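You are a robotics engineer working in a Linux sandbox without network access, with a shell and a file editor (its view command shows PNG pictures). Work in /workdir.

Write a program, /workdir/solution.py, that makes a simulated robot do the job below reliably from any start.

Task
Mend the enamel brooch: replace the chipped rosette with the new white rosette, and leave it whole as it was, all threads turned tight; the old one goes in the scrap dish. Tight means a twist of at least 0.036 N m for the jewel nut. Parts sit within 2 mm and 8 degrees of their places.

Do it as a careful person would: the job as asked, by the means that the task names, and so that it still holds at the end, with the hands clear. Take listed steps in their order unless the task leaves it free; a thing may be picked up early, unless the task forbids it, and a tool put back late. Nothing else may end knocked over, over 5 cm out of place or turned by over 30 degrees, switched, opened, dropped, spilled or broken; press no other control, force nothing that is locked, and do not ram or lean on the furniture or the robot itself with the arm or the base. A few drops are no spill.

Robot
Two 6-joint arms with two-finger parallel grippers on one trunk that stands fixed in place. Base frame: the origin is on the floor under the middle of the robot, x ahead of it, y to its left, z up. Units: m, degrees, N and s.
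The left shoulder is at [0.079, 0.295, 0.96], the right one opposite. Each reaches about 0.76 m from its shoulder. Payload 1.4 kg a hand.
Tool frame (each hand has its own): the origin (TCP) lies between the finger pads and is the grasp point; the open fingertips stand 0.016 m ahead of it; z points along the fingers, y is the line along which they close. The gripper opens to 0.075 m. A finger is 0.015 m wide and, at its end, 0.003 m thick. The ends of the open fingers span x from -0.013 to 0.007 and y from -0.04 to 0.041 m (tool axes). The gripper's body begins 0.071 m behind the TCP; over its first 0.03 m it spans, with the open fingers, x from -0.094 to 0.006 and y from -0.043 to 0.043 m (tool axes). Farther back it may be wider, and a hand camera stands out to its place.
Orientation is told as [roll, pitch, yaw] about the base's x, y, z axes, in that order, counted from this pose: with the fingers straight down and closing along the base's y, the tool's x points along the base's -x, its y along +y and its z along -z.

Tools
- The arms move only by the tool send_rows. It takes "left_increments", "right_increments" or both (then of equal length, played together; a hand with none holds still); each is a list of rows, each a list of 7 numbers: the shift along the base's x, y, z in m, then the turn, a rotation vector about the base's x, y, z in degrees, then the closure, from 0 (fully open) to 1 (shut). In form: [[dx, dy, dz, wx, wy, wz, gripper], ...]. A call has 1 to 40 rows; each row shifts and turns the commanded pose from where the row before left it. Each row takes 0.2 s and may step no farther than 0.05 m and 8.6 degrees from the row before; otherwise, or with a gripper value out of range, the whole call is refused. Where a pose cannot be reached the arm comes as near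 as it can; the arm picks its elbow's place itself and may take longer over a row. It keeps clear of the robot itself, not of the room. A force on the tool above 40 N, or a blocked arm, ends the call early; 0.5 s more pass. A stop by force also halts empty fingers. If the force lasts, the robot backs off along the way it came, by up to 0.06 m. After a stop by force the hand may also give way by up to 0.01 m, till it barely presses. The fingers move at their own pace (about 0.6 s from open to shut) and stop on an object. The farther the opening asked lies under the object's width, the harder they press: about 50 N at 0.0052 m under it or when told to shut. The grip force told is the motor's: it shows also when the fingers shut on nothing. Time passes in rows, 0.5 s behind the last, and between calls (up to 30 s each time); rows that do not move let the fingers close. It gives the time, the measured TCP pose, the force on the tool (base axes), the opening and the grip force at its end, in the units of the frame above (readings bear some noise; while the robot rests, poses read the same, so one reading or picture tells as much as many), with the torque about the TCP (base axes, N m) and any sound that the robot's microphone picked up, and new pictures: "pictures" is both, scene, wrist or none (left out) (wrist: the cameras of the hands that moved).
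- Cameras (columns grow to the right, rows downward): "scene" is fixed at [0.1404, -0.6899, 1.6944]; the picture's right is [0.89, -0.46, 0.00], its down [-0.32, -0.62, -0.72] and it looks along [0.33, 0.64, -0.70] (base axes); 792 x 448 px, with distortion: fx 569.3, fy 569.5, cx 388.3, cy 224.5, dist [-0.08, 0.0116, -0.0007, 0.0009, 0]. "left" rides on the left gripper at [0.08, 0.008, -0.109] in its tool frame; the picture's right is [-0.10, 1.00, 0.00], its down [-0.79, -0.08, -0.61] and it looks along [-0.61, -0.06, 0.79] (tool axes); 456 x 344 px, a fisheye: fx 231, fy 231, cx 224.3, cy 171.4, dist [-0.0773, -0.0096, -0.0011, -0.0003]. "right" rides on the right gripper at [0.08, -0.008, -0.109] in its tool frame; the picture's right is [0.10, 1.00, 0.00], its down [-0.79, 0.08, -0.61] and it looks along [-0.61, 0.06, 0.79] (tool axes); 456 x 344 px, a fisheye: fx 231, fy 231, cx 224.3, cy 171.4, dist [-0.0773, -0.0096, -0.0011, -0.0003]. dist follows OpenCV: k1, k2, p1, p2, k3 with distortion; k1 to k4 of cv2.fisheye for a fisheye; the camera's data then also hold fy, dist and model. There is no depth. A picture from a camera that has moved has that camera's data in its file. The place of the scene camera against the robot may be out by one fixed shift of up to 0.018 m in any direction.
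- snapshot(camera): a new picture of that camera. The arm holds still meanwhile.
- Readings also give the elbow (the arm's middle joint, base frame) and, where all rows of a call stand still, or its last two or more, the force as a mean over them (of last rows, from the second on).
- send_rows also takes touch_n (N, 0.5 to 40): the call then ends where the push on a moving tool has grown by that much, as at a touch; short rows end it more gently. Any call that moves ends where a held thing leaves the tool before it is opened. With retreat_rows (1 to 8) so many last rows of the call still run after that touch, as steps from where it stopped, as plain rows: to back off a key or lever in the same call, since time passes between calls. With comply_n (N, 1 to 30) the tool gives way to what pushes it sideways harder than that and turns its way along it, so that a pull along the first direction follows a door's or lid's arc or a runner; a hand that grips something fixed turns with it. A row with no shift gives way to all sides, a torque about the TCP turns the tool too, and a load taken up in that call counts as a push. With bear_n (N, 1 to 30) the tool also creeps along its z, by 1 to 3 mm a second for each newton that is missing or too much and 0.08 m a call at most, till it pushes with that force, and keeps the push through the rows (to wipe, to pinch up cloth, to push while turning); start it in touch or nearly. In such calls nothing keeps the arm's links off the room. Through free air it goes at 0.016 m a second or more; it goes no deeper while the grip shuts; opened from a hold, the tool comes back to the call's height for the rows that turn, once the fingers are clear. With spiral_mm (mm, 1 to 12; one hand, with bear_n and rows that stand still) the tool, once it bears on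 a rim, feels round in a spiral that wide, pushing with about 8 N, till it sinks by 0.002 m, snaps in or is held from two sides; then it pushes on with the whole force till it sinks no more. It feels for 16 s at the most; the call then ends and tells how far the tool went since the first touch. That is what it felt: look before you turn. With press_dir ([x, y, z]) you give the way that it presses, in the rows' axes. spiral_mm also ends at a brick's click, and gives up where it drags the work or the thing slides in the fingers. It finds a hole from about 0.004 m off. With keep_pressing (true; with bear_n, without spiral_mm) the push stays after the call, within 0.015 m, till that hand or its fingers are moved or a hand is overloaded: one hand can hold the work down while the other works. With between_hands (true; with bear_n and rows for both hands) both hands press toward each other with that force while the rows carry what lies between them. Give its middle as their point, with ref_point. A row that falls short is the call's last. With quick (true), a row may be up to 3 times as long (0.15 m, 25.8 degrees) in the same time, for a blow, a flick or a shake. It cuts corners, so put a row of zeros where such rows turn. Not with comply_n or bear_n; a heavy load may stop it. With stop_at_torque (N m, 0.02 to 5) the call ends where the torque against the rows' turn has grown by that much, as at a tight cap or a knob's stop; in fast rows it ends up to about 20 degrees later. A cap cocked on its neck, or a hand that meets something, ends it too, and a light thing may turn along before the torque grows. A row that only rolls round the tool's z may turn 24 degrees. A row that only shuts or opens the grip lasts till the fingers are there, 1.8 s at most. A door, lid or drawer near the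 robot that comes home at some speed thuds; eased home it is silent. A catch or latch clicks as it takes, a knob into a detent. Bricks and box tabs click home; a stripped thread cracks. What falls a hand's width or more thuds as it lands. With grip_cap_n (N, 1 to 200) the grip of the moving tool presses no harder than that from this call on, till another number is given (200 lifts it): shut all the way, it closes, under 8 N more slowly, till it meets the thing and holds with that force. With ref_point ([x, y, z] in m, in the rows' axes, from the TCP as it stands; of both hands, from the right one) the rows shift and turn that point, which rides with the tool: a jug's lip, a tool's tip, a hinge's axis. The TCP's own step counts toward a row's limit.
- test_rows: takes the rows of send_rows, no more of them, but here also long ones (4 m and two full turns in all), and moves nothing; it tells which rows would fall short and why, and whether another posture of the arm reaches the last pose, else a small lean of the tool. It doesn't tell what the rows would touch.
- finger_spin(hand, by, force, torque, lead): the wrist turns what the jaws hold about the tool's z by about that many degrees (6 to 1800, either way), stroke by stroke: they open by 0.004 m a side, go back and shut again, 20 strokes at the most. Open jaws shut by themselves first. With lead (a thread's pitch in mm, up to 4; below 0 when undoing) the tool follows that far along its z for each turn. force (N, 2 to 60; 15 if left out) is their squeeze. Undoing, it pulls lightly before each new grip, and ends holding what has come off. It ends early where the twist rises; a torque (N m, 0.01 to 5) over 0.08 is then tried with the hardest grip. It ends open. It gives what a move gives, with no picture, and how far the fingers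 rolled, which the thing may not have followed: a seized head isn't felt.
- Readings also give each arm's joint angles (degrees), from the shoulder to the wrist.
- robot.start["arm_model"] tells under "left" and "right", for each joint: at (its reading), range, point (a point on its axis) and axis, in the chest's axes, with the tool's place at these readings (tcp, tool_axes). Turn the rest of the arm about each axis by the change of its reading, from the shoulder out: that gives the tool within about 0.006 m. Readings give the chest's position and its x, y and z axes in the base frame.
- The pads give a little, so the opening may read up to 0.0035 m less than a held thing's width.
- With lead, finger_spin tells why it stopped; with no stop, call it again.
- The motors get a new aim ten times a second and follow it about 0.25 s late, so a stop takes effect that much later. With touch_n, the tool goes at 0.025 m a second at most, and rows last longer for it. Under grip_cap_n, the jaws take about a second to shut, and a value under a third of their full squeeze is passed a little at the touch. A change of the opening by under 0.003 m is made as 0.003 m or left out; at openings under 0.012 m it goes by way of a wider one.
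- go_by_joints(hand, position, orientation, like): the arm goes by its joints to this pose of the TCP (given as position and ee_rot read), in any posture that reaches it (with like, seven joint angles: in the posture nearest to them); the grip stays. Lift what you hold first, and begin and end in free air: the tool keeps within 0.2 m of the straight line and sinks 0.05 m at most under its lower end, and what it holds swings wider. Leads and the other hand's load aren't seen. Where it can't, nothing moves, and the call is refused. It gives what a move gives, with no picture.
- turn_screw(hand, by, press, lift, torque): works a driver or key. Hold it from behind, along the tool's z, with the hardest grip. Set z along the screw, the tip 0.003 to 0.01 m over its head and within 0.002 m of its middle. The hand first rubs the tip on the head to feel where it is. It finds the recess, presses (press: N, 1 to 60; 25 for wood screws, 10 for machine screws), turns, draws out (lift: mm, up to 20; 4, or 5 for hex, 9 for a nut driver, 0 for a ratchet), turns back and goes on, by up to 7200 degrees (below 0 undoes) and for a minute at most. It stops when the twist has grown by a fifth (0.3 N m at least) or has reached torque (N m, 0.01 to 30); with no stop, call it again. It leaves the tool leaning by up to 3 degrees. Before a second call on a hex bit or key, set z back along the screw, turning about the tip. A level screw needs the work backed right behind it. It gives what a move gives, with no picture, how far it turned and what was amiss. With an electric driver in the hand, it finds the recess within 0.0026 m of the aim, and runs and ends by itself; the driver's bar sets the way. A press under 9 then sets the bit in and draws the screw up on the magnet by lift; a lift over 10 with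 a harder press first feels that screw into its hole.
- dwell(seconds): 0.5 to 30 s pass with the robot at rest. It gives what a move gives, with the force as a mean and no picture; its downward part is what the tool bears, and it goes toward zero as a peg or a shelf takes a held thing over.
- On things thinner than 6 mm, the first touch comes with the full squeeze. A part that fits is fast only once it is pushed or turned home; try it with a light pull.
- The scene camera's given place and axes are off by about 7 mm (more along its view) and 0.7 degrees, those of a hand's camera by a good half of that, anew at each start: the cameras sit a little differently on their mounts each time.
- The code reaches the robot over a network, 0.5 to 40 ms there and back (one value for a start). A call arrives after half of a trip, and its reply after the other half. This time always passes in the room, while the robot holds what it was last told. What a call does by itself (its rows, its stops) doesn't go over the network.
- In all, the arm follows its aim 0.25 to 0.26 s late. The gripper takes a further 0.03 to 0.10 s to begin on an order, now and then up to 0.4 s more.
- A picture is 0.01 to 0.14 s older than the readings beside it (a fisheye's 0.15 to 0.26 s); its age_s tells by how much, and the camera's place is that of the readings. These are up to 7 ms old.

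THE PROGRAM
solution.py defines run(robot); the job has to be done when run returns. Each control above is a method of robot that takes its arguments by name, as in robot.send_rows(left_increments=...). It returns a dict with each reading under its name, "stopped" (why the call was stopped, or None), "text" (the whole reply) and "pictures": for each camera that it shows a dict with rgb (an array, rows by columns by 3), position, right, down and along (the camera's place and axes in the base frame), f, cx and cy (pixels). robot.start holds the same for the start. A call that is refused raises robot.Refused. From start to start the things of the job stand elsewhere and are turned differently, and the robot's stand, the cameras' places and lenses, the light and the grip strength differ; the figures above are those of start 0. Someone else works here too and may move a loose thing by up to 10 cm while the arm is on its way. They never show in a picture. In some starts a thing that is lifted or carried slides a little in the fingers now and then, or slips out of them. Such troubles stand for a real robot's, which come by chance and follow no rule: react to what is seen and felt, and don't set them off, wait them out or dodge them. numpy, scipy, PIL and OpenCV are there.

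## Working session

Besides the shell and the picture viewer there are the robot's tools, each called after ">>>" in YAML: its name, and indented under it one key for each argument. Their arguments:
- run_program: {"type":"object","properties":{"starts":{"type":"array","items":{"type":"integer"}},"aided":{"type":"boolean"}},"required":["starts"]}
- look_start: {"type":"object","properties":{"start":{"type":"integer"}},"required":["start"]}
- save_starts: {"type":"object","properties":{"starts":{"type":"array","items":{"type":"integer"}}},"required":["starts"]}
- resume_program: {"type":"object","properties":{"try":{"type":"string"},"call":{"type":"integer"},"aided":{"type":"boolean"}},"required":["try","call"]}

Start 0 reads:
time: 0.0
left_position: [0.3292, 0.2185, 0.9931]
left_ee_rot: [-0.2, -0.1, -0.1]
left_ft_force: [-1.1, 0.0, -0.7]
left_wrist_torque: [-0.02, 0.01, 0.02]
left_gripper_width: 0.075
left_grip_force: 0.1
left_joint angles: [14.5, 11.2, 0.0, 89.2, 79.4, 89.9, 14.4]
left_elbow: [0.129, 0.282, 1.219]
right_position: [0.2632, -0.0719, 0.9931]
right_ee_rot: [0.0, -0.4, 0.7]
right_ft_force: [0.0, 0.3, 0.8]
right_wrist_torque: [-0.01, 0.02, -0.03]
right_gripper_width: 0.075
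right_grip_force: 0.0
right_joint angles: [42.9, 14.0, 0.0, 85.8, 80.0, 90.3, 42.2]
right_elbow: [0.1207, -0.2429, 1.2161]
chest position: [-0.0, 0.0, 0.9601]
chest axes: [[1.0, 0.0, 0.0], [0.0, 1.0, 0.0], [0.0, 0.0, 1.0]]
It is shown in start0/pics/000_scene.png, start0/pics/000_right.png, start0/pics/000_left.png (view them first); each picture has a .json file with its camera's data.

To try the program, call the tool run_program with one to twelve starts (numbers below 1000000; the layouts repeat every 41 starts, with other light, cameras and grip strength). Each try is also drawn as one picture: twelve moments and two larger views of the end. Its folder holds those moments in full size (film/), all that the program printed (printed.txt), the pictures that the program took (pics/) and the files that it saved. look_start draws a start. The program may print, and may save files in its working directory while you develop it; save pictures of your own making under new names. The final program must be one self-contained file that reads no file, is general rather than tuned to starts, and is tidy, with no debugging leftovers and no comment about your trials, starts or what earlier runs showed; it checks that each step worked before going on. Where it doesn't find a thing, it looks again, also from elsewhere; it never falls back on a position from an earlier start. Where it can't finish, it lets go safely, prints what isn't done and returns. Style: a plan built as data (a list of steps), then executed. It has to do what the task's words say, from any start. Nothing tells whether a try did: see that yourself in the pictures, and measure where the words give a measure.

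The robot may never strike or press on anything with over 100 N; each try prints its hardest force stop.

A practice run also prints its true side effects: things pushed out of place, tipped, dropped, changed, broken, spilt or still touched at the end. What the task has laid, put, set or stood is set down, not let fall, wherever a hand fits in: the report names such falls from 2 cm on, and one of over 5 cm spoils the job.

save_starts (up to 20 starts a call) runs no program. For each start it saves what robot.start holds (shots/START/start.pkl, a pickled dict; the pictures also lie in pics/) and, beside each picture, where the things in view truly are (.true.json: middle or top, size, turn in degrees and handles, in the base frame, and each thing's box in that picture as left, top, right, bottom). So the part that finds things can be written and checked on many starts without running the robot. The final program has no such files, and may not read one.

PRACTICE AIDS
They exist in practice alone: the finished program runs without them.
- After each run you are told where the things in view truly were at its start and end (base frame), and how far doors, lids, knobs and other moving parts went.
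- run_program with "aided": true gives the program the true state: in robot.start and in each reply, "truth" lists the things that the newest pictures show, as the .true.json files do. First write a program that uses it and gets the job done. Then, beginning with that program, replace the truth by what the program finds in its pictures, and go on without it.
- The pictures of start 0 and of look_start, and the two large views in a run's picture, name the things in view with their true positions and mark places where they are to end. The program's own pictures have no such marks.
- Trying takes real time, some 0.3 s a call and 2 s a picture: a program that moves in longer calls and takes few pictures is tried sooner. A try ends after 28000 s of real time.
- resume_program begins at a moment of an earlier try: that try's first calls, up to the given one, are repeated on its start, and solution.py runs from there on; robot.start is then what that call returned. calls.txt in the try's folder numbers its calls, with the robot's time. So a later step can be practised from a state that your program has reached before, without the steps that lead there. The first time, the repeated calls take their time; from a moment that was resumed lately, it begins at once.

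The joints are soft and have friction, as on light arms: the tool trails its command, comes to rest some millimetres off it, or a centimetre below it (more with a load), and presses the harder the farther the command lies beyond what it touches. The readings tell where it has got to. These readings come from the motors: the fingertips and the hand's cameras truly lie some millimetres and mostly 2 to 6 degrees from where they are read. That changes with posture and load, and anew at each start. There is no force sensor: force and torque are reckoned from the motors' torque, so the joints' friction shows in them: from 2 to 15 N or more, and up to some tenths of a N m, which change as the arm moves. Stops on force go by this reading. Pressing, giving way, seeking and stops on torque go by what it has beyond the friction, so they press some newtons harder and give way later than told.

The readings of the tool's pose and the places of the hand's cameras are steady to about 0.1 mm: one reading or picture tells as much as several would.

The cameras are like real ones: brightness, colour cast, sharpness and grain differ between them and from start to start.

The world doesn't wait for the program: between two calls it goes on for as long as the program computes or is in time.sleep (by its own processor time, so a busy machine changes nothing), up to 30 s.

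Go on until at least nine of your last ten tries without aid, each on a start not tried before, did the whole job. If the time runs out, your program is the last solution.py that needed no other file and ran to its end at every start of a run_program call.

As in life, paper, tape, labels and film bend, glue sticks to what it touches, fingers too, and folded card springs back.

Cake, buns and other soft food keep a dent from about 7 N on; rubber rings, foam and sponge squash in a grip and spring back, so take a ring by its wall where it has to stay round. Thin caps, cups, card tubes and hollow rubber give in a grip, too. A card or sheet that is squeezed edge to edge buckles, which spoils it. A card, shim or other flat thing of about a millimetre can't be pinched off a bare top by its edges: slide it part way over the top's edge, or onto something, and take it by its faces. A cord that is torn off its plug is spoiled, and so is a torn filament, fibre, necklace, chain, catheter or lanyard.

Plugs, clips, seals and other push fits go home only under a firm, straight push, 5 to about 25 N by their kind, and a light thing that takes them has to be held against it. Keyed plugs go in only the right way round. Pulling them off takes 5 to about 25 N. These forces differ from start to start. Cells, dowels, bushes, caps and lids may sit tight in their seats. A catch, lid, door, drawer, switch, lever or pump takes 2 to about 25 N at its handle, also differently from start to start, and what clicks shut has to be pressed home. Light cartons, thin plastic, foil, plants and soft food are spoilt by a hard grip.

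```bash
cd /workdir; ls -laR . | head -50; for f in start0/pics/*.json; do echo $f; cat $f; echo; done; nproc; free -g; python3 -c "import cv2, numpy, scipy; print(cv2.__version__, numpy.__version__, scipy.__version__)"
```

```text
.:
total 16
drwxr-xr-x  4 agent agent 4096 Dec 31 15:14 .
drwxr-xr-x 22 root  root  4096 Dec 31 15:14 ..
drwxr-xr-x  2 agent agent 4096 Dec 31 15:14 pics
drwxr-xr-x  3 agent agent 4096 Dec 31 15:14 start0

./pics:
total 8
drwxr-xr-x 2 agent agent 4096 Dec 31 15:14 .
drwxr-xr-x 4 agent agent 4096 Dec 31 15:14 ..

./start0:
total 12
drwxr-xr-x 3 agent agent 4096 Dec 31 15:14 .
drwxr-xr-x 4 agent agent 4096 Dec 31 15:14 ..
drwxr-xr-x 2 agent agent 4096 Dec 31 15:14 pics

./start0/pics:
total 1064
drwxr-xr-x 2 agent agent   4096 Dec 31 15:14 .
drwxr-xr-x 3 agent agent   4096 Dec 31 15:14 ..
-rw-r--r-- 1 agent agent    279 Jan  1  1970 000_left.json
-rw-r--r-- 1 agent agent 267921 Jan  1  1970 000_left.png
-rw-r--r-- 1 agent agent    276 Jan  1  1970 000_right.json
-rw-r--r-- 1 agent agent 233009 Jan  1  1970 000_right.png
-rw-r--r-- 1 agent agent    275 Jan  1  1970 000_scene.json
-rw-r--r-- 1 agent agent 563596 Jan  1  1970 000_scene.png
start0/pics/000_left.json
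{"position": [0.2479, 0.2274, 1.1018], "right": [0.1013, 0.9949, -0.0011], "down": [0.7863, -0.0794, 0.6128], "along": [0.6095, -0.0629, -0.7903], "f": 231.0, "cx": 224.3, "cy": 171.4, "fy": 231.0, "dist": [-0.0773, -0.0096, -0.0011, -0.0003], "model": "fisheye", "age_s": 0.247}
start0/pics/000_right.json
{"position": [0.182, -0.0808, 1.1022], "right": [-0.1092, 0.994, 0.0007], "down": [0.7825, 0.0855, 0.6168], "along": [0.6131, 0.0679, -0.7871], "f": 231.0, "cx": 224.3, "cy": 171.4, "fy": 231.0, "dist": [-0.0773, -0.0096, -0.0011, -0.0003], "model": "fisheye", "age_s": 0.182}
start0/pics/000_scene.json
{"position": [0.1404, -0.6899, 1.6944], "right": [0.8904, -0.4553, 0.0], "down": [-0.317, -0.6199, -0.7178], "along": [0.3268, 0.6391, -0.6962], "f": 569.3, "cx": 388.3, "cy": 224.5, "fy": 569.5, "dist": [-0.08, 0.0116, -0.0007, 0.0009, 0], "model": "radial", "age_s": 0.112}
2
               total        used        free      shared  buff/cache   available
Mem:               3           0           3           0           0           3
Swap:              0           0           0
4.12.0 2.3.5 1.16.1
```

View /workdir/start0/pics/000_scene.png

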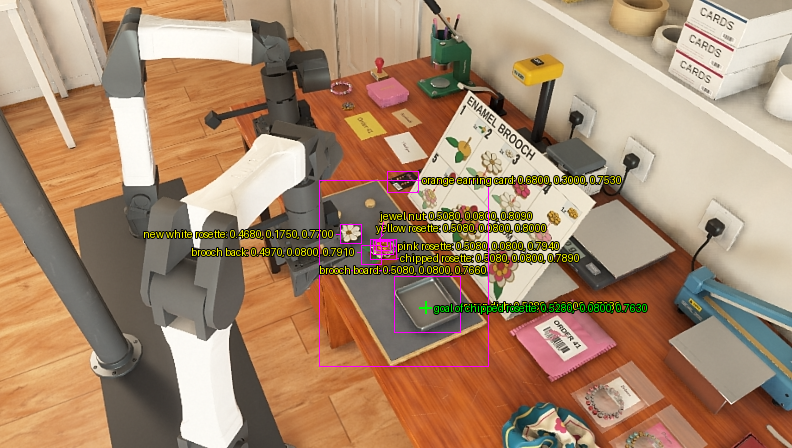

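View /workdir/start0/pics/000_right.png

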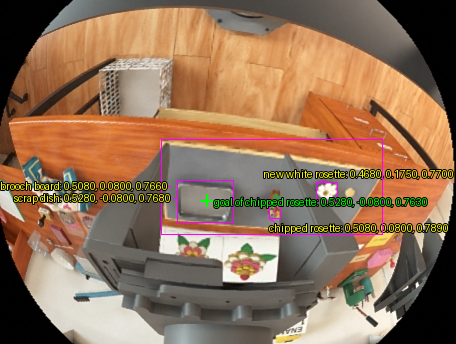

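View /workdir/start0/pics/000_left.png

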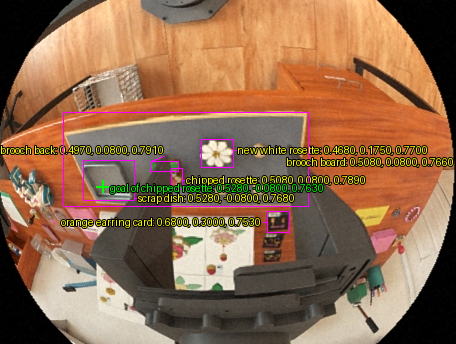

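>>> save_starts:
  starts: [0,1,2,3,4,5,6,7,8,9,10,11,12,13,14,15,16,17,18,19]

```text
shots/0: start.pkl, pics/000_scene.true.json, pics/000_right.true.json, pics/000_left.true.json
shots/1: start.pkl, pics/000_scene.true.json, pics/000_right.true.json, pics/000_left.true.json
shots/2: start.pkl, pics/000_scene.true.json, pics/000_right.true.json, pics/000_left.true.json
shots/3: start.pkl, pics/000_scene.true.json, pics/000_right.true.json, pics/000_left.true.json
shots/4: start.pkl, pics/000_scene.true.json, pics/000_right.true.json, pics/000_left.true.json
shots/5: start.pkl, pics/000_scene.true.json, pics/000_right.true.json, pics/000_left.true.json
shots/6: start.pkl, pics/000_scene.true.json, pics/000_right.true.json, pics/000_left.true.json
shots/7: start.pkl, pics/000_scene.true.json, pics/000_right.true.json, pics/000_left.true.json
shots/8: start.pkl, pics/000_scene.true.json, pics/000_right.true.json, pics/000_left.true.json
shots/9: start.pkl, pics/000_scene.true.json, pics/000_right.true.json, pics/000_left.true.json
shots/10: start.pkl, pics/000_scene.true.json, pics/000_right.true.json, pics/000_left.true.json
shots/11: start.pkl, pics/000_scene.true.json, pics/000_right.true.json, pics/000_left.true.json
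shots/12: start.pkl, pics/000_scene.true.json, pics/000_right.true.json, pics/000_left.true.json
shots/13: start.pkl, pics/000_scene.true.json, pics/000_right.true.json, pics/000_left.true.json
shots/14: start.pkl, pics/000_scene.true.json, pics/000_right.true.json, pics/000_left.true.json
shots/15: start.pkl, pics/000_scene.true.json, pics/000_right.true.json, pics/000_left.true.json
shots/16: start.pkl, pics/000_scene.true.json, pics/000_right.true.json, pics/000_left.true.json
shots/17: start.pkl, pics/000_scene.true.json, pics/000_right.true.json, pics/000_left.true.json
shots/18: start.pkl, pics/000_scene.true.json, pics/000_right.true.json, pics/000_left.true.json
shots/19: start.pkl, pics/000_scene.true.json, pics/000_right.true.json, pics/000_left.true.json
```

>>> look_start:
  start: 1

```text
time: 0.0
left_position: [0.2708, 0.0397, 0.9946]
left_ee_rot: [-0.1, -0.7, -0.6]
left_ft_force: [-0.1, 1.0, 0.1]
left_wrist_torque: [0.0, -0.02, 0.01]
left_gripper_width: 0.075
left_grip_force: 0.1
left_joint angles: [45.9, 20.3, 0.0, 77.2, 82.0, 90.5, 45.3]
left_elbow: [0.1379, 0.22, 1.2079]
right_position: [0.3183, -0.2327, 0.9933]
right_ee_rot: [0.5, -0.1, 0.4]
right_ft_force: [-0.2, -0.4, -0.2]
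right_wrist_torque: [-0.02, -0.02, 0.0]
right_gripper_width: 0.075
right_grip_force: 0.2
right_joint angles: [12.3, 8.0, 0.0, 92.9, 78.8, 89.5, 11.9]
right_elbow: [0.115, -0.2882, 1.2209]
chest position: [0.0002, -0.0, 0.9602]
chest axes: [[1.0, -0.0004, 0.0], [0.0004, 1.0, 0.0], [0.0, 0.0, 1.0]]
pictures: runs/002_start1/pics/000_scene.png, runs/002_start1/pics/000_right.png, runs/002_start1/pics/000_left.png
```

```bash
cd /workdir; ls -R shots/0; cat shots/0/pics/000_scene.true.json; echo; python3 -c "
import pickle
d=pickle.load(open('shots/0/start.pkl','rb'))
for k,v in d.items():
    if k=='pictures':
        for c,p in v.items(): print(c,{a:(b if a!='rgb' else b.shape) for a,b in p.items()})
    else: print(k,v)
"
```

```text
shots/0:
pics
start.pkl

shots/0/pics:
000_left.json
000_left.png
000_left.true.json
000_right.json
000_right.png
000_right.true.json
000_scene.json
000_scene.png
000_scene.true.json
{"time_s": 0.0, "things": [{"name": "new white rosette", "centre": [0.468, 0.175, 0.77], "size": [0.058, 0.058, 0.006], "yaw": -80.0, "tilt": 0, "foot_top_z": [0.767, 0.773], "box": [340, 224, 361, 243]}, {"name": "pink rosette", "centre": [0.508, 0.08, 0.794], "size": [0.043, 0.04, 0.006], "yaw": -90.0, "tilt": 0, "foot_top_z": [0.792, 0.797], "box": [373, 240, 393, 254]}, {"name": "yellow rosette", "centre": [0.508, 0.08, 0.8], "size": [0.029, 0.027, 0.006], "yaw": -90.0, "tilt": 0, "foot_top_z": [0.797, 0.803], "box": [376, 241, 390, 250]}, {"name": "jewel nut", "centre": [0.508, 0.08, 0.809], "size": [0.014, 0.014, 0.012], "yaw": -90.0, "tilt": 0, "foot_top_z": [0.803, 0.815], "box": [380, 239, 387, 246]}, {"name": "chipped rosette", "centre": [0.508, 0.08, 0.789], "size": [0.058, 0.058, 0.006], "yaw": -90.0, "tilt": 0, "foot_top_z": [0.786, 0.792], "box":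 [370, 239, 396, 259]}, {"name": "scrap dish", "top": [0.528, -0.08, 0.763], "size": [0.1, 0.09], "yaw": -180.0}, {"name": "brooch back", "centre": [0.497, 0.08, 0.791], "size": [0.054, 0.055, 0.033], "yaw": -90.0, "tilt": 0, "foot_top_z": [0.775, 0.808], "box": [361, 245, 381, 264]}, {"name": "brooch board", "centre": [0.508, 0.08, 0.766], "size": [0.5, 0.22, 0.033], "yaw": -90.0, "tilt": 0, "foot_top_z": [0.75, 0.783], "box": [319, 180, 488, 366]}, {"name": "scrap dish", "centre": [0.528, -0.08, 0.768], "size": [0.11, 0.1, 0.018], "yaw": -90.0, "tilt": 0, "foot_top_z": [0.759, 0.777], "box": [394, 276, 460, 332]}, {"name": "orange earring card", "centre": [0.68, 0.3, 0.753], "size": [0.052, 0.072, 0.006], "yaw": -85.0, "tilt": 0, "foot_top_z": [0.75, 0.756], "box": [387, 171, 418, 192]}]}
stopped None
text time: 0.0
left_position: [0.3292, 0.2185, 0.9931]
left_ee_rot: [-0.2, -0.1, -0.1]
left_ft_force: [-1.1, 0.0, -0.7]
left_wrist_torque: [-0.02, 0.01, 0.02]
left_gripper_width: 0.075
left_grip_force: 0.1
left_joint angles: [14.5, 11.2, 0.0, 89.2, 79.4, 89.9, 14.4]
left_elbow: [0.129, 0.282, 1.219]
right_position: [0.2632, -0.0719, 0.9931]
right_ee_rot: [0.0, -0.4, 0.7]
right_ft_force: [0.0, 0.3, 0.8]
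right_wrist_torque: [-0.01, 0.02, -0.03]
right_gripper_width: 0.075
right_grip_force: 0.0
right_joint angles: [42.9, 14.0, 0.0, 85.8, 80.0, 90.3, 42.2]
right_elbow: [0.1207, -0.2429, 1.2161]
chest position: [-0.0, 0.0, 0.9601]
chest axes: [[1.0, 0.0, 0.0], [0.0, 1.0, 0.0], [0.0, 0.0, 1.0]]
time 0.0
left_position [0.3292, 0.2185, 0.9931]
left_ee_rot [-0.2, -0.1, -0.1]
left_ft_force [-1.1, 0.0, -0.7]
left_wrist_torque [-0.02, 0.01, 0.02]
left_gripper_width 0.075
left_grip_force 0.1
left_joint angles [14.5, 11.2, 0.0, 89.2, 79.4, 89.9, 14.4]
left_elbow [0.129, 0.282, 1.219]
right_position [0.2632, -0.0719, 0.9931]
right_ee_rot [0.0, -0.4, 0.7]
right_ft_force [0.0, 0.3, 0.8]
right_wrist_torque [-0.01, 0.02, -0.03]
right_gripper_width 0.075
right_grip_force 0.0
right_joint angles [42.9, 14.0, 0.0, 85.8, 80.0, 90.3, 42.2]
right_elbow [0.1207, -0.2429, 1.2161]
chest position [-0.0, 0.0, 0.9601]
chest axes [[1.0, 0.0, 0.0], [0.0, 1.0, 0.0], [0.0, 0.0, 1.0]]
scene {'position': array([ 0.1404, -0.6899,  1.6944]), 'right': array([ 0.8904, -0.4553,  0.    ]), 'down': array([-0.317 , -0.6199, -0.7178]), 'along': array([ 0.3268,  0.6391, -0.6962]), 'f': 569.3, 'cx': 388.3, 'cy': 224.5, 'fy': 569.5, 'dist': array([-0.08  ,  0.0116, -0.0007,  0.0009,  0.    ]), 'model': 'radial', 'age_s': 0.112, 'rgb': (448, 792, 3)}
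right {'position': array([ 0.182 , -0.0808,  1.1022]), 'right': array([-1.092e-01,  9.940e-01,  7.000e-04]), 'down': array([0.7825, 0.0855, 0.6168]), 'along': array([ 0.6131,  0.0679, -0.7871]), 'f': 231.0, 'cx': 224.3, 'cy': 171.4, 'fy': 231.0, 'dist': array([-0.0773, -0.0096, -0.0011, -0.0003]), 'model': 'fisheye', 'age_s': 0.182, 'rgb': (344, 456, 3)}
left {'position': array([0.2479, 0.2274, 1.1018]), 'right': array([ 0.1013,  0.9949, -0.0011]), 'down': array([ 0.7863, -0.0794,  0.6128]), 'along': array([ 0.6095, -0.0629, -0.7903]), 'f': 231.0, 'cx': 224.3, 'cy': 171.4, 'fy': 231.0, 'dist': array([-0.0773, -0.0096, -0.0011, -0.0003]), 'model': 'fisheye', 'age_s': 0.247, 'rgb': (344, 456, 3)}
arm_model {'left': {'at': [14.55, 11.22, 0.01, 89.24, 79.42, 89.85, 14.41], 'range': [[-148.0, 173.0], [-88.0, 118.0], [0.0, 0.0], [2.0, 175.0], [-88.0, 88.0], [2.0, 178.0], [-118.0, 118.0]], 'point': [[0.06, 0.3, -0.0409], [0.0794, 0.295, 0.0], [0.0794, 0.295, 0.0], [0.1291, 0.282, 0.259], [0.3728, 0.2188, 0.2735], [0.4112, 0.2088, 0.1996], [0.373, 0.2187, 0.1642]], 'axis': [[0.0, 0.0, -1.0], [0.2512, 0.9679, 0.0], [0.0, 0.0, 0.0], [0.2512, 0.9679, 0.0], [0.2512, 0.9679, 0.0], [0.9679, -0.2512, 0.0021], [-0.0014, 0.003, 1.0]], 'slides': [False, False, False, False, False, False, False], 'tcp': [0.3292, 0.2184, 0.0331], 'tool_axes': [[-1.0, 0.0025, -0.0014], [0.0025, 1.0, -0.003], [0.0014, -0.003, -1.0]]}, 'right': {'at': [42.95, 14.01, 0.0, 85.76, 79.96, 90.27, 42.2], 'range': [[-148.0, 173.0], [-88.0, 118.0], [0.0, 0.0], [2.0, 175.0], [-88.0, 88.0], [2.0, 178.0], [-118.0, 118.0]], 'point': [[0.06, -0.3, -0.0409], [0.0746, -0.2864, 0.0], [0.0746, -0.2864, 0.0], [0.1214, -0.2428, 0.2562], [0.3056, -0.0714, 0.2737], [0.3348, -0.0442, 0.1999], [0.3061, -0.0712, 0.1644]], 'axis': [[0.0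, 0.0, 1.0], [-0.6813, 0.732, 0.0], [0.0, 0.0, 0.0], [-0.6813, 0.732, 0.0], [-0.6813, 0.732, 0.0], [-0.732, -0.6813, -0.0047], [0.0067, -0.0002, -1.0]], 'slides': [False, False, False, False, False, False, False], 'tcp': [0.263, -0.0718, 0.0331], 'tool_axes': [[-0.9999, -0.013, -0.0066], [-0.013, 0.9999, -0.0003], [0.0067, -0.0002, -1.0]]}}
```

View /workdir/runs/002_start1/pics/000_scene.png

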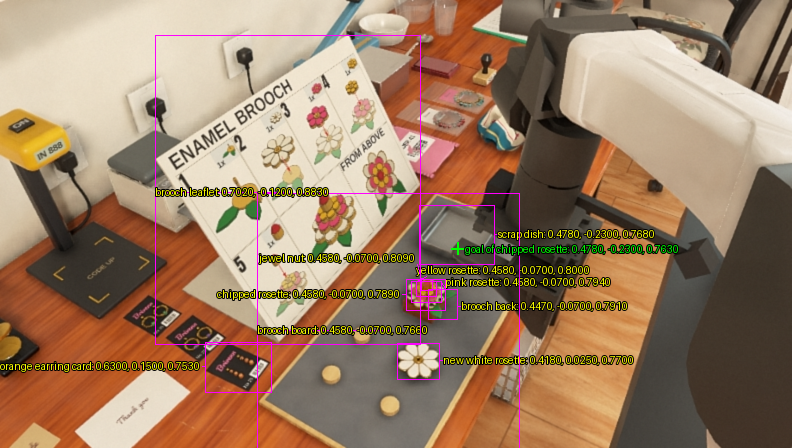

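```bash
cd /workdir; cat > survey.py <<'E'
import json,pickle,glob,numpy as np
from PIL import Image
import sys
for s in sorted(int(p.split('/')[1]) for p in glob.glob('shots/*')):
    d=pickle.load(open(f'shots/{s}/start.pkl','rb'))
    T={}
    for c in ('scene','left','right'):
        for t in json.load(open(f'shots/{s}/pics/000_{c}.true.json'))['things']:
            if 'centre' in t: T[t['name']]=t
    print(s,'cam',d['pictures']['scene']['position'],d['pictures']['scene']['f'],d['pictures']['scene']['rgb'].shape,'L',d['left_position'],'R',d['right_position'], d['chest position'])
    for n in ('brooch board','brooch back','chipped rosette','pink rosette','yellow rosette','jewel nut','new white rosette','scrap dish','brooch leaflet'):
        if n in T: print('    ',n,T[n]['centre'],T[n]['size'],T[n]['yaw'])
    print('     others',[n for n in T if n not in ('brooch board','brooch back','chipped rosette','pink rosette','yellow rosette','jewel nut','new white rosette','scrap dish','brooch leaflet')])
E
python3 survey.py
```

```text
0 cam [ 0.1404 -0.6899  1.6944] 569.3 (448, 792, 3) L [0.3292, 0.2185, 0.9931] R [0.2632, -0.0719, 0.9931] [-0.0, 0.0, 0.9601]
     brooch board [0.508, 0.08, 0.766] [0.5, 0.22, 0.033] -90.0
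     brooch back [0.497, 0.08, 0.791] [0.054, 0.055, 0.033] -90.0
     chipped rosette [0.508, 0.08, 0.789] [0.058, 0.058, 0.006] -90.0
     pink rosette [0.508, 0.08, 0.794] [0.043, 0.04, 0.006] -90.0
     yellow rosette [0.508, 0.08, 0.8] [0.029, 0.027, 0.006] -90.0
     jewel nut [0.508, 0.08, 0.809] [0.014, 0.014, 0.012] -90.0
     new white rosette [0.468, 0.175, 0.77] [0.058, 0.058, 0.006] -80.0
     scrap dish [0.528, -0.08, 0.768] [0.11, 0.1, 0.018] -90.0
     others ['orange earring card']
1 cam [0.2245 0.4346 1.4196] 569.3 (448, 792, 3) L [0.2708, 0.0397, 0.9946] R [0.3183, -0.2327, 0.9933] [0.0002, -0.0, 0.9602]
     brooch board [0.458, -0.07, 0.766] [0.5, 0.22, 0.033] -90.0
     brooch back [0.447, -0.07, 0.791] [0.054, 0.055, 0.033] -90.0
     chipped rosette [0.458, -0.07, 0.789] [0.058, 0.058, 0.006] -90.0
     pink rosette [0.458, -0.07, 0.794] [0.043, 0.04, 0.006] -90.0
     yellow rosette [0.458, -0.07, 0.8] [0.029, 0.027, 0.006] -90.0
     jewel nut [0.458, -0.07, 0.809] [0.014, 0.014, 0.012] -90.0
     new white rosette [0.418, 0.025, 0.77] [0.058, 0.058, 0.006] -80.0
     scrap dish [0.478, -0.23, 0.768] [0.11, 0.1, 0.018] -90.0
     brooch leaflet [0.702, -0.12, 0.883] [0.42, 0.193, 0.265] -90.0
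     others ['orange earring card']
2 cam [0.0955 0.6736 1.0886] 569.3 (448, 792, 3) L [0.3042, 0.1333, 0.9937] R [0.3063, -0.1289, 0.994] [-0.0001, 0.0, 0.9601]
     brooch board [0.408, 0.03, 0.766] [0.5, 0.22, 0.033] -90.0
     brooch back [0.397, 0.03, 0.791] [0.054, 0.055, 0.033] -90.0
     chipped rosette [0.408, 0.03, 0.789] [0.058, 0.058, 0.006] -90.0
     pink rosette [0.408, 0.03, 0.794] [0.043, 0.04, 0.006] -90.0
     yellow rosette [0.408, 0.03, 0.8] [0.029, 0.027, 0.006] -90.0
     jewel nut [0.408, 0.03, 0.809] [0.014, 0.014, 0.012] -90.0
     new white rosette [0.368, 0.125, 0.77] [0.058, 0.058, 0.006] -80.0
     scrap dish [0.428, -0.13, 0.768] [0.11, 0.1, 0.018] -90.0
     brooch leaflet [0.652, -0.02, 0.883] [0.42, 0.193, 0.265] -90.0
     others ['orange earring card', 'padded mailer', 'purple earring card']
3 cam [0.0366 0.6543 1.1515] 569.3 (448, 792, 3) L [0.3029, 0.1353, 0.9937] R [0.2547, -0.0916, 1.0203] [-0.0001, 0.0002, 0.9601]
     brooch board [0.358, 0.03, 0.766] [0.5, 0.22, 0.033] -90.0
     brooch back [0.347, 0.03, 0.791] [0.054, 0.055, 0.033] -90.0
     chipped rosette [0.358, 0.03, 0.789] [0.058, 0.058, 0.006] -90.0
     pink rosette [0.358, 0.03, 0.794] [0.043, 0.04, 0.006] -90.0
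     yellow rosette [0.358, 0.03, 0.8] [0.029, 0.027, 0.006] -90.0
     jewel nut [0.358, 0.03, 0.809] [0.014, 0.014, 0.012] -90.0
     new white rosette [0.318, 0.125, 0.77] [0.058, 0.058, 0.006] -80.0
     scrap dish [0.378, -0.13, 0.768] [0.11, 0.1, 0.018] -90.0
     brooch leaflet [0.602, -0.02, 0.883] [0.42, 0.193, 0.265] -90.0
     others ['orange earring card', 'purple earring card', 'thank you card']
4 cam [-0.0685  0.7554  1.7208] 569.3 (448, 792, 3) L [0.3026, 0.2562, 0.9927] R [0.2649, -0.0633, 0.9933] [-0.0001, 0.0, 0.9601]
     brooch board [0.358, 0.08, 0.766] [0.5, 0.22, 0.033] -90.0
     brooch back [0.347, 0.08, 0.791] [0.054, 0.055, 0.033] -90.0
     chipped rosette [0.358, 0.08, 0.789] [0.058, 0.058, 0.006] -90.0
     pink rosette [0.358, 0.08, 0.794] [0.043, 0.04, 0.006] -90.0
     yellow rosette [0.358, 0.08, 0.8] [0.029, 0.027, 0.006] -90.0
     jewel nut [0.358, 0.08, 0.809] [0.014, 0.014, 0.012] -90.0
     new white rosette [0.318, 0.175, 0.77] [0.058, 0.058, 0.006] -80.0
     scrap dish [0.378, -0.08, 0.768] [0.11, 0.1, 0.018] -90.0
     brooch leaflet [0.587, 0.036, 0.883] [0.42, 0.193, 0.265] -89.0
     others ['orange earring card', 'purple earring card', 'thank you card', 'padded mailer']
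5 cam [-0.0285  0.6641  1.1854] 569.3 (448, 792, 3) L [0.29, 0.1652, 0.9932] R [0.2647, -0.0648, 0.994] [0.0001, -0.0001, 0.9601]
     brooch board [0.358, 0.08, 0.766] [0.5, 0.22, 0.033] -90.0
     brooch back [0.347, 0.08, 0.791] [0.054, 0.055, 0.033] -90.0
     chipped rosette [0.358, 0.08, 0.789] [0.058, 0.058, 0.006] -90.0
     pink rosette [0.358, 0.08, 0.794] [0.043, 0.04, 0.006] -90.0
     yellow rosette [0.358, 0.08, 0.8] [0.029, 0.027, 0.006] -90.0
     jewel nut [0.358, 0.08, 0.809] [0.014, 0.014, 0.012] -90.0
     new white rosette [0.318, 0.175, 0.77] [0.058, 0.058, 0.006] -80.0
     scrap dish [0.378, -0.08, 0.768] [0.11, 0.1, 0.018] -90.0
     brooch leaflet [0.602, 0.03, 0.883] [0.42, 0.193, 0.265] -90.0
     others ['orange earring card', 'purple earring card', 'padded mailer']
6 cam [-0.1168  0.674   1.1445] 569.3 (448, 792, 3) L [0.3057, 0.2485, 0.9927] R [0.2695, -0.027, 0.994] [-0.0001, -0.0001, 0.96]
     brooch board [0.358, 0.13, 0.766] [0.5, 0.22, 0.033] -90.0
     brooch back [0.347, 0.13, 0.791] [0.054, 0.055, 0.033] -90.0
     chipped rosette [0.358, 0.13, 0.789] [0.058, 0.058, 0.006] -90.0
     pink rosette [0.358, 0.13, 0.794] [0.043, 0.04, 0.006] -90.0
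     yellow rosette [0.358, 0.13, 0.8] [0.029, 0.027, 0.006] -90.0
     jewel nut [0.358, 0.13, 0.809] [0.014, 0.014, 0.012] -90.0
     new white rosette [0.318, 0.225, 0.77] [0.058, 0.058, 0.006] -80.0
     scrap dish [0.378, -0.03, 0.768] [0.11, 0.1, 0.018] -90.0
     brooch leaflet [0.589, 0.083, 0.883] [0.42, 0.193, 0.265] -90.0
     others ['orange earring card', 'purple earring card', 'padded mailer', 'thank you card']
7 cam [-0.0951  1.0214  1.8131] 569.3 (448, 792, 3) L [0.2693, 0.0486, 0.995] R [0.3155, -0.2379, 0.9929] [0.0, 0.0001, 0.9597]
     brooch board [0.408, -0.07, 0.766] [0.5, 0.22, 0.033] -90.0
     brooch back [0.397, -0.07, 0.791] [0.054, 0.055, 0.033] -90.0
     chipped rosette [0.408, -0.07, 0.789] [0.058, 0.058, 0.006] -90.0
     pink rosette [0.408, -0.07, 0.794] [0.043, 0.04, 0.006] -90.0
     yellow rosette [0.408, -0.07, 0.8] [0.029, 0.027, 0.006] -90.0
     jewel nut [0.408, -0.07, 0.809] [0.014, 0.014, 0.012] -90.0
     new white rosette [0.368, 0.025, 0.77] [0.058, 0.058, 0.006] -80.0
     scrap dish [0.428, -0.23, 0.768] [0.11, 0.1, 0.018] -90.0
     brooch leaflet [0.652, -0.12, 0.883] [0.42, 0.193, 0.265] -90.0
     others ['orange earring card', 'padded mailer']
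8 cam [ 0.192  -0.0999  1.659 ] 557.9 (448, 792, 3) L [0.3035, 0.1383, 0.9945] R [0.3042, -0.1458, 0.9962] [-0.0, 0.0, 0.96]
     brooch board [0.408, 0.03, 0.766] [0.5, 0.22, 0.033] -90.0
     brooch back [0.397, 0.03, 0.791] [0.054, 0.055, 0.033] -90.0
     chipped rosette [0.408, 0.03, 0.789] [0.058, 0.058, 0.006] -90.0
     pink rosette [0.408, 0.03, 0.794] [0.043, 0.04, 0.006] -90.0
     yellow rosette [0.408, 0.03, 0.8] [0.029, 0.027, 0.006] -90.0
     jewel nut [0.408, 0.03, 0.809] [0.014, 0.014, 0.012] -90.0
     new white rosette [0.368, 0.125, 0.77] [0.058, 0.058, 0.006] -80.0
     scrap dish [0.428, -0.13, 0.768] [0.11, 0.1, 0.018] -90.0
     brooch leaflet [0.645, -0.015, 0.883] [0.42, 0.193, 0.265] -90.0
     others ['orange earring card', 'padded mailer', 'purple earring card']
9 cam [ 0.1884 -0.1341  1.6589] 569.3 (448, 792, 3) L [0.2405, 0.1272, 1.032] R [0.3065, -0.1281, 0.9936] [0.0, 0.0002, 0.96]
     brooch board [0.408, 0.03, 0.766] [0.5, 0.22, 0.033] -90.0
     brooch back [0.397, 0.03, 0.791] [0.054, 0.055, 0.033] -90.0
     chipped rosette [0.408, 0.03, 0.789] [0.058, 0.058, 0.006] -90.0
     pink rosette [0.408, 0.03, 0.794] [0.043, 0.04, 0.006] -90.0
     yellow rosette [0.408, 0.03, 0.8] [0.029, 0.027, 0.006] -90.0
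     jewel nut [0.408, 0.03, 0.809] [0.014, 0.014, 0.012] -90.0
     new white rosette [0.368, 0.125, 0.77] [0.058, 0.058, 0.006] -80.0
     scrap dish [0.428, -0.13, 0.768] [0.11, 0.1, 0.018] -90.0
     brooch leaflet [0.652, -0.02, 0.883] [0.42, 0.193, 0.265] -90.0
     others ['padded mailer']
10 cam [0.3012 0.5757 1.3657] 569.3 (448, 792, 3) L [0.2984, 0.1466, 0.9939] R [0.2466, -0.1146, 1.0284] [0.0001, 0.0001, 0.96]
     brooch board [0.508, 0.03, 0.766] [0.5, 0.22, 0.033] -90.0
     brooch back [0.497, 0.03, 0.791] [0.054, 0.055, 0.033] -90.0
     chipped rosette [0.508, 0.03, 0.789] [0.058, 0.058, 0.006] -90.0
     pink rosette [0.508, 0.03, 0.794] [0.043, 0.04, 0.006] -90.0
     yellow rosette [0.508, 0.03, 0.8] [0.029, 0.027, 0.006] -90.0
     jewel nut [0.508, 0.03, 0.809] [0.014, 0.014, 0.012] -90.0
     new white rosette [0.468, 0.125, 0.77] [0.058, 0.058, 0.006] -80.0
     scrap dish [0.528, -0.13, 0.768] [0.11, 0.1, 0.018] -90.0
     others []
11 cam [0.1872 0.0105 1.6631] 569.3 (448, 792, 3) L [0.2885, 0.1675, 1.031] R [0.3103, -0.1223, 0.9935] [-0.0002, -0.0002, 0.9602]
     brooch board [0.408, 0.03, 0.766] [0.5, 0.22, 0.033] -90.0
     brooch back [0.397, 0.03, 0.791] [0.054, 0.055, 0.033] -90.0
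     chipped rosette [0.408, 0.03, 0.789] [0.058, 0.058, 0.006] -90.0
     pink rosette [0.408, 0.03, 0.794] [0.043, 0.04, 0.006] -90.0
     yellow rosette [0.408, 0.03, 0.8] [0.029, 0.027, 0.006] -90.0
     jewel nut [0.408, 0.03, 0.809] [0.014, 0.014, 0.012] -90.0
     new white rosette [0.368, 0.125, 0.77] [0.058, 0.058, 0.006] -80.0
     scrap dish [0.428, -0.13, 0.768] [0.11, 0.1, 0.018] -90.0
     brooch leaflet [0.637, -0.012, 0.883] [0.42, 0.193, 0.265] -91.0
     others ['orange earring card', 'padded mailer']
12 cam [-0.1635 -1.0597  1.8989] 569.3 (448, 792, 3) L [0.3084, 0.1222, 0.9942] R [0.3068, -0.1416, 0.9961] [-0.0001, -0.0002, 0.9599]
     brooch board [0.458, -0.02, 0.766] [0.5, 0.22, 0.033] -90.0
     brooch back [0.447, -0.02, 0.791] [0.054, 0.055, 0.033] -90.0
     chipped rosette [0.458, -0.02, 0.789] [0.058, 0.058, 0.006] -90.0
     pink rosette [0.458, -0.02, 0.794] [0.043, 0.04, 0.006] -90.0
     yellow rosette [0.458, -0.02, 0.8] [0.029, 0.027, 0.006] -90.0
     new white rosette [0.418, 0.075, 0.77] [0.058, 0.058, 0.006] -80.0
     scrap dish [0.478, -0.18, 0.768] [0.11, 0.1, 0.018] -90.0
     brooch leaflet [0.702, -0.07, 0.883] [0.42, 0.193, 0.265] -90.0
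     others ['orange earring card']
13 cam [ 0.2934 -0.6594  1.4098] 569.3 (448, 792, 3) L [0.2606, 0.0865, 0.9928] R [0.2862, -0.1713, 0.9927] [0.0001, -0.0, 0.9599]
     brooch board [0.508, -0.07, 0.766] [0.5, 0.22, 0.033] -90.0
     brooch back [0.497, -0.07, 0.791] [0.054, 0.055, 0.033] -90.0
     chipped rosette [0.508, -0.07, 0.789] [0.058, 0.058, 0.006] -90.0
     pink rosette [0.508, -0.07, 0.794] [0.043, 0.04, 0.006] -90.0
     yellow rosette [0.508, -0.07, 0.8] [0.029, 0.027, 0.006] -90.0
     jewel nut [0.508, -0.07, 0.809] [0.014, 0.014, 0.012] -90.0
     new white rosette [0.468, 0.025, 0.77] [0.058, 0.058, 0.006] -80.0
     scrap dish [0.528, -0.23, 0.768] [0.11, 0.1, 0.018] -90.0
     others []
14 cam [-0.0613  0.6035  1.2957] 569.3 (448, 792, 3) L [0.2995, 0.257, 0.9933] R [0.2708, -0.0035, 0.9946] [-0.0, -0.0001, 0.9601]
     brooch board [0.408, 0.13, 0.766] [0.5, 0.22, 0.033] -90.0
     brooch back [0.397, 0.13, 0.791] [0.054, 0.055, 0.033] -90.0
     chipped rosette [0.408, 0.13, 0.789] [0.058, 0.058, 0.006] -90.0
     pink rosette [0.408, 0.13, 0.794] [0.043, 0.04, 0.006] -90.0
     yellow rosette [0.408, 0.13, 0.8] [0.029, 0.027, 0.006] -90.0
     jewel nut [0.408, 0.13, 0.809] [0.014, 0.014, 0.012] -90.0
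     new white rosette [0.368, 0.225, 0.77] [0.058, 0.058, 0.006] -80.0
     scrap dish [0.428, -0.03, 0.768] [0.11, 0.1, 0.018] -90.0
     brooch leaflet [0.645, 0.086, 0.883] [0.42, 0.193, 0.265] -88.0
     others ['orange earring card', 'purple earring card']
15 cam [0.1694 0.2542 1.6628] 569.3 (448, 792, 3) L [0.3145, 0.3033, 0.9931] R [0.2702, -0.0265, 0.994] [-0.0, -0.0001, 0.9601]
     brooch board [0.408, 0.13, 0.766] [0.5, 0.22, 0.033] -90.0
     brooch back [0.397, 0.13, 0.791] [0.054, 0.055, 0.033] -90.0
     chipped rosette [0.408, 0.13, 0.789] [0.058, 0.058, 0.006] -90.0
     pink rosette [0.408, 0.13, 0.794] [0.043, 0.04, 0.006] -90.0
     yellow rosette [0.408, 0.13, 0.8] [0.029, 0.027, 0.006] -90.0
     jewel nut [0.408, 0.13, 0.809] [0.014, 0.014, 0.012] -90.0
     new white rosette [0.368, 0.225, 0.77] [0.058, 0.058, 0.006] -80.0
     scrap dish [0.426, 0.033, 0.768] [0.11, 0.1, 0.018] -92.0
     brooch leaflet [0.634, 0.088, 0.883] [0.42, 0.193, 0.265] -89.0
     others ['orange earring card', 'purple earring card', 'thank you card']
16 cam [-0.0487 -0.3518  1.9532] 569.3 (448, 792, 3) L [0.2717, 0.0325, 0.9951] R [0.3111, -0.2421, 0.9931] [0.0002, -0.0001, 0.9601]
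     brooch board [0.358, -0.07, 0.766] [0.5, 0.22, 0.033] -90.0
     brooch back [0.347, -0.07, 0.791] [0.054, 0.055, 0.033] -90.0
     chipped rosette [0.358, -0.07, 0.789] [0.058, 0.058, 0.006] -90.0
     pink rosette [0.358, -0.07, 0.794] [0.043, 0.04, 0.006] -90.0
     yellow rosette [0.358, -0.07, 0.8] [0.029, 0.027, 0.006] -90.0
     jewel nut [0.358, -0.07, 0.809] [0.014, 0.014, 0.012] -90.0
     new white rosette [0.318, 0.025, 0.77] [0.058, 0.058, 0.006] -80.0
     scrap dish [0.378, -0.23, 0.768] [0.11, 0.1, 0.018] -90.0
     brooch leaflet [0.602, -0.12, 0.883] [0.42, 0.193, 0.265] -90.0
     others ['orange earring card', 'padded mailer', 'purple earring card']
17 cam [0.2324 0.5508 1.3927] 569.3 (448, 792, 3) L [0.2915, 0.161, 1.0173] R [0.3061, -0.1266, 0.9936] [0.0002, -0.0, 0.9601]
     brooch board [0.458, 0.03, 0.766] [0.5, 0.22, 0.033] -90.0
     brooch back [0.447, 0.03, 0.791] [0.054, 0.055, 0.033] -90.0
     chipped rosette [0.458, 0.03, 0.789] [0.058, 0.058, 0.006] -90.0
     pink rosette [0.458, 0.03, 0.794] [0.043, 0.04, 0.006] -90.0
     yellow rosette [0.458, 0.03, 0.8] [0.029, 0.027, 0.006] -90.0
     jewel nut [0.458, 0.03, 0.809] [0.014, 0.014, 0.012] -90.0
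     new white rosette [0.418, 0.125, 0.77] [0.058, 0.058, 0.006] -80.0
     scrap dish [0.478, -0.13, 0.768] [0.11, 0.1, 0.018] -90.0
     brooch leaflet [0.69, -0.023, 0.883] [0.42, 0.193, 0.265] -91.0
     others ['orange earring card']
18 cam [ 0.0754 -0.6082  1.0598] 569.3 (448, 792, 3) L [0.286, 0.1718, 0.9931] R [0.2667, -0.0492, 0.9943] [0.0, 0.0, 0.96]
     brooch board [0.458, 0.08, 0.766] [0.5, 0.22, 0.033] -90.0
     brooch back [0.447, 0.08, 0.791] [0.054, 0.055, 0.033] -90.0
     chipped rosette [0.458, 0.08, 0.789] [0.058, 0.058, 0.006] -90.0
     pink rosette [0.458, 0.08, 0.794] [0.043, 0.04, 0.006] -90.0
     yellow rosette [0.458, 0.08, 0.8] [0.029, 0.027, 0.006] -90.0
     jewel nut [0.458, 0.08, 0.809] [0.014, 0.014, 0.012] -90.0
     new white rosette [0.418, 0.175, 0.77] [0.058, 0.058, 0.006] -80.0
     scrap dish [0.478, -0.08, 0.768] [0.11, 0.1, 0.018] -90.0
     brooch leaflet [0.69, 0.035, 0.883] [0.42, 0.193, 0.265] -92.0
     others ['orange earring card']
19 cam [ 0.057  -0.74    1.1126] 569.3 (448, 792, 3) L [0.2579, 0.0955, 1.0265] R [0.3321, -0.2122, 0.9934] [-0.0, -0.0002, 0.9602]
     brooch board [0.358, -0.02, 0.766] [0.5, 0.22, 0.033] -90.0
     brooch back [0.347, -0.02, 0.791] [0.054, 0.055, 0.033] -90.0
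     chipped rosette [0.358, -0.02, 0.789] [0.058, 0.058, 0.006] -90.0
     pink rosette [0.358, -0.02, 0.794] [0.043, 0.04, 0.006] -90.0
     yellow rosette [0.358, -0.02, 0.8] [0.029, 0.027, 0.006] -90.0
     jewel nut [0.358, -0.02, 0.809] [0.014, 0.014, 0.012] -90.0
     new white rosette [0.318, 0.075, 0.77] [0.058, 0.058, 0.006] -80.0
     scrap dish [0.378, -0.18, 0.768] [0.11, 0.1, 0.018] -90.0
     brooch leaflet [0.594, -0.071, 0.883] [0.42, 0.193, 0.265] -88.0
     others ['padded mailer', 'orange earring card', 'scarf']
```

```bash
cd /workdir; mkdir -p my; python3 -c "
from PIL import Image
import pickle
for k in range(2):
    W=Image.new('RGB',(792*2,448*3))
    for i in range(6):
        d=pickle.load(open(f'shots/{k*6+i}/start.pkl','rb'))
        im=Image.fromarray(d['pictures']['scene']['rgb'])
        W.paste(im,((i%2)*792,(i//2)*448))
    W.save(f'my/scenes{k}.png')
"
```

```text
(no output)
```

View /workdir/my/scenes0.png

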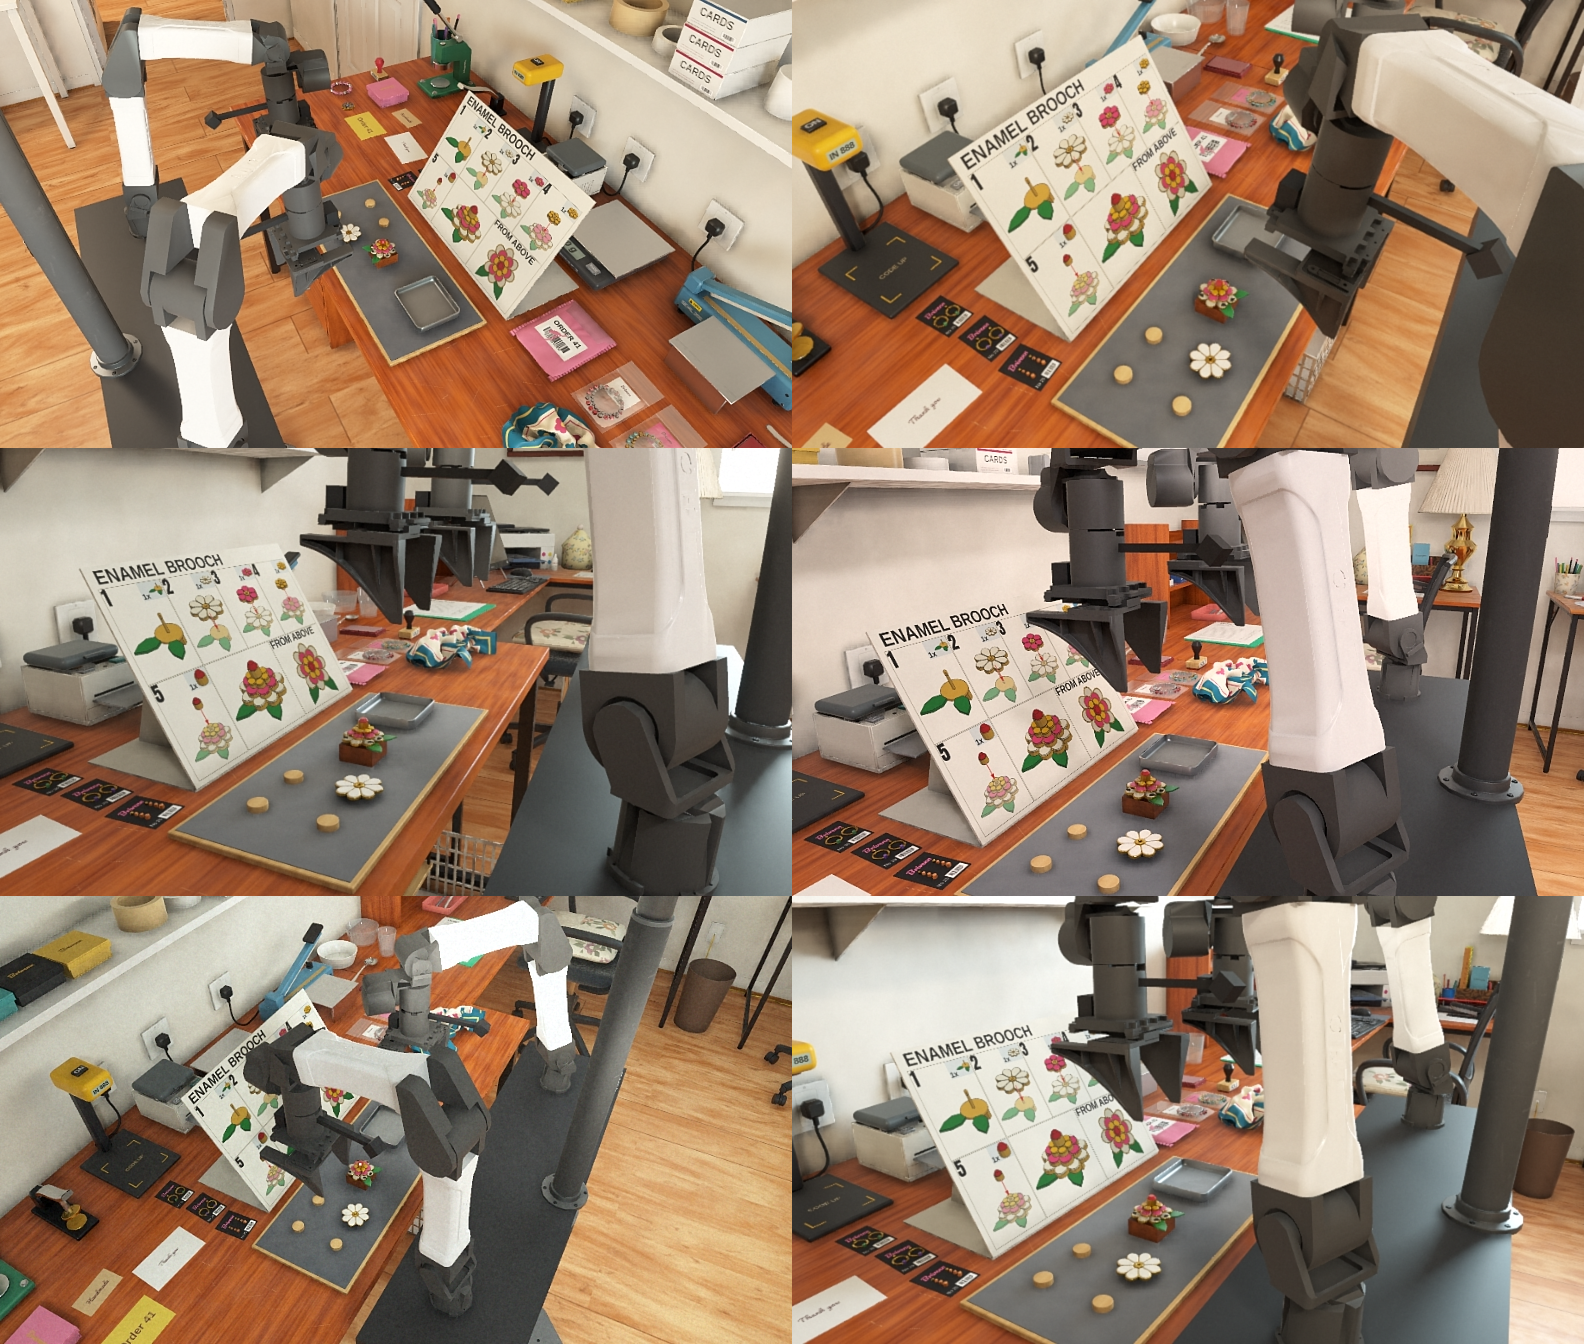

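>>> save_starts:
  starts: [20,21,22,23,24,25,26,27,28,29]

```text
shots/20: start.pkl, pics/000_scene.true.json, pics/000_right.true.json, pics/000_left.true.json
shots/21: start.pkl, pics/000_scene.true.json, pics/000_right.true.json, pics/000_left.true.json
shots/22: start.pkl, pics/000_scene.true.json, pics/000_right.true.json, pics/000_left.true.json
shots/23: start.pkl, pics/000_scene.true.json, pics/000_right.true.json, pics/000_left.true.json
shots/24: start.pkl, pics/000_scene.true.json, pics/000_right.true.json, pics/000_left.true.json
shots/25: start.pkl, pics/000_scene.true.json, pics/000_right.true.json, pics/000_left.true.json
shots/26: start.pkl, pics/000_scene.true.json, pics/000_right.true.json, pics/000_left.true.json
shots/27: start.pkl, pics/000_scene.true.json, pics/000_right.true.json, pics/000_left.true.json
shots/28: start.pkl, pics/000_scene.true.json, pics/000_right.true.json, pics/000_left.true.json
shots/29: start.pkl, pics/000_scene.true.json, pics/000_right.true.json, pics/000_left.true.json
```

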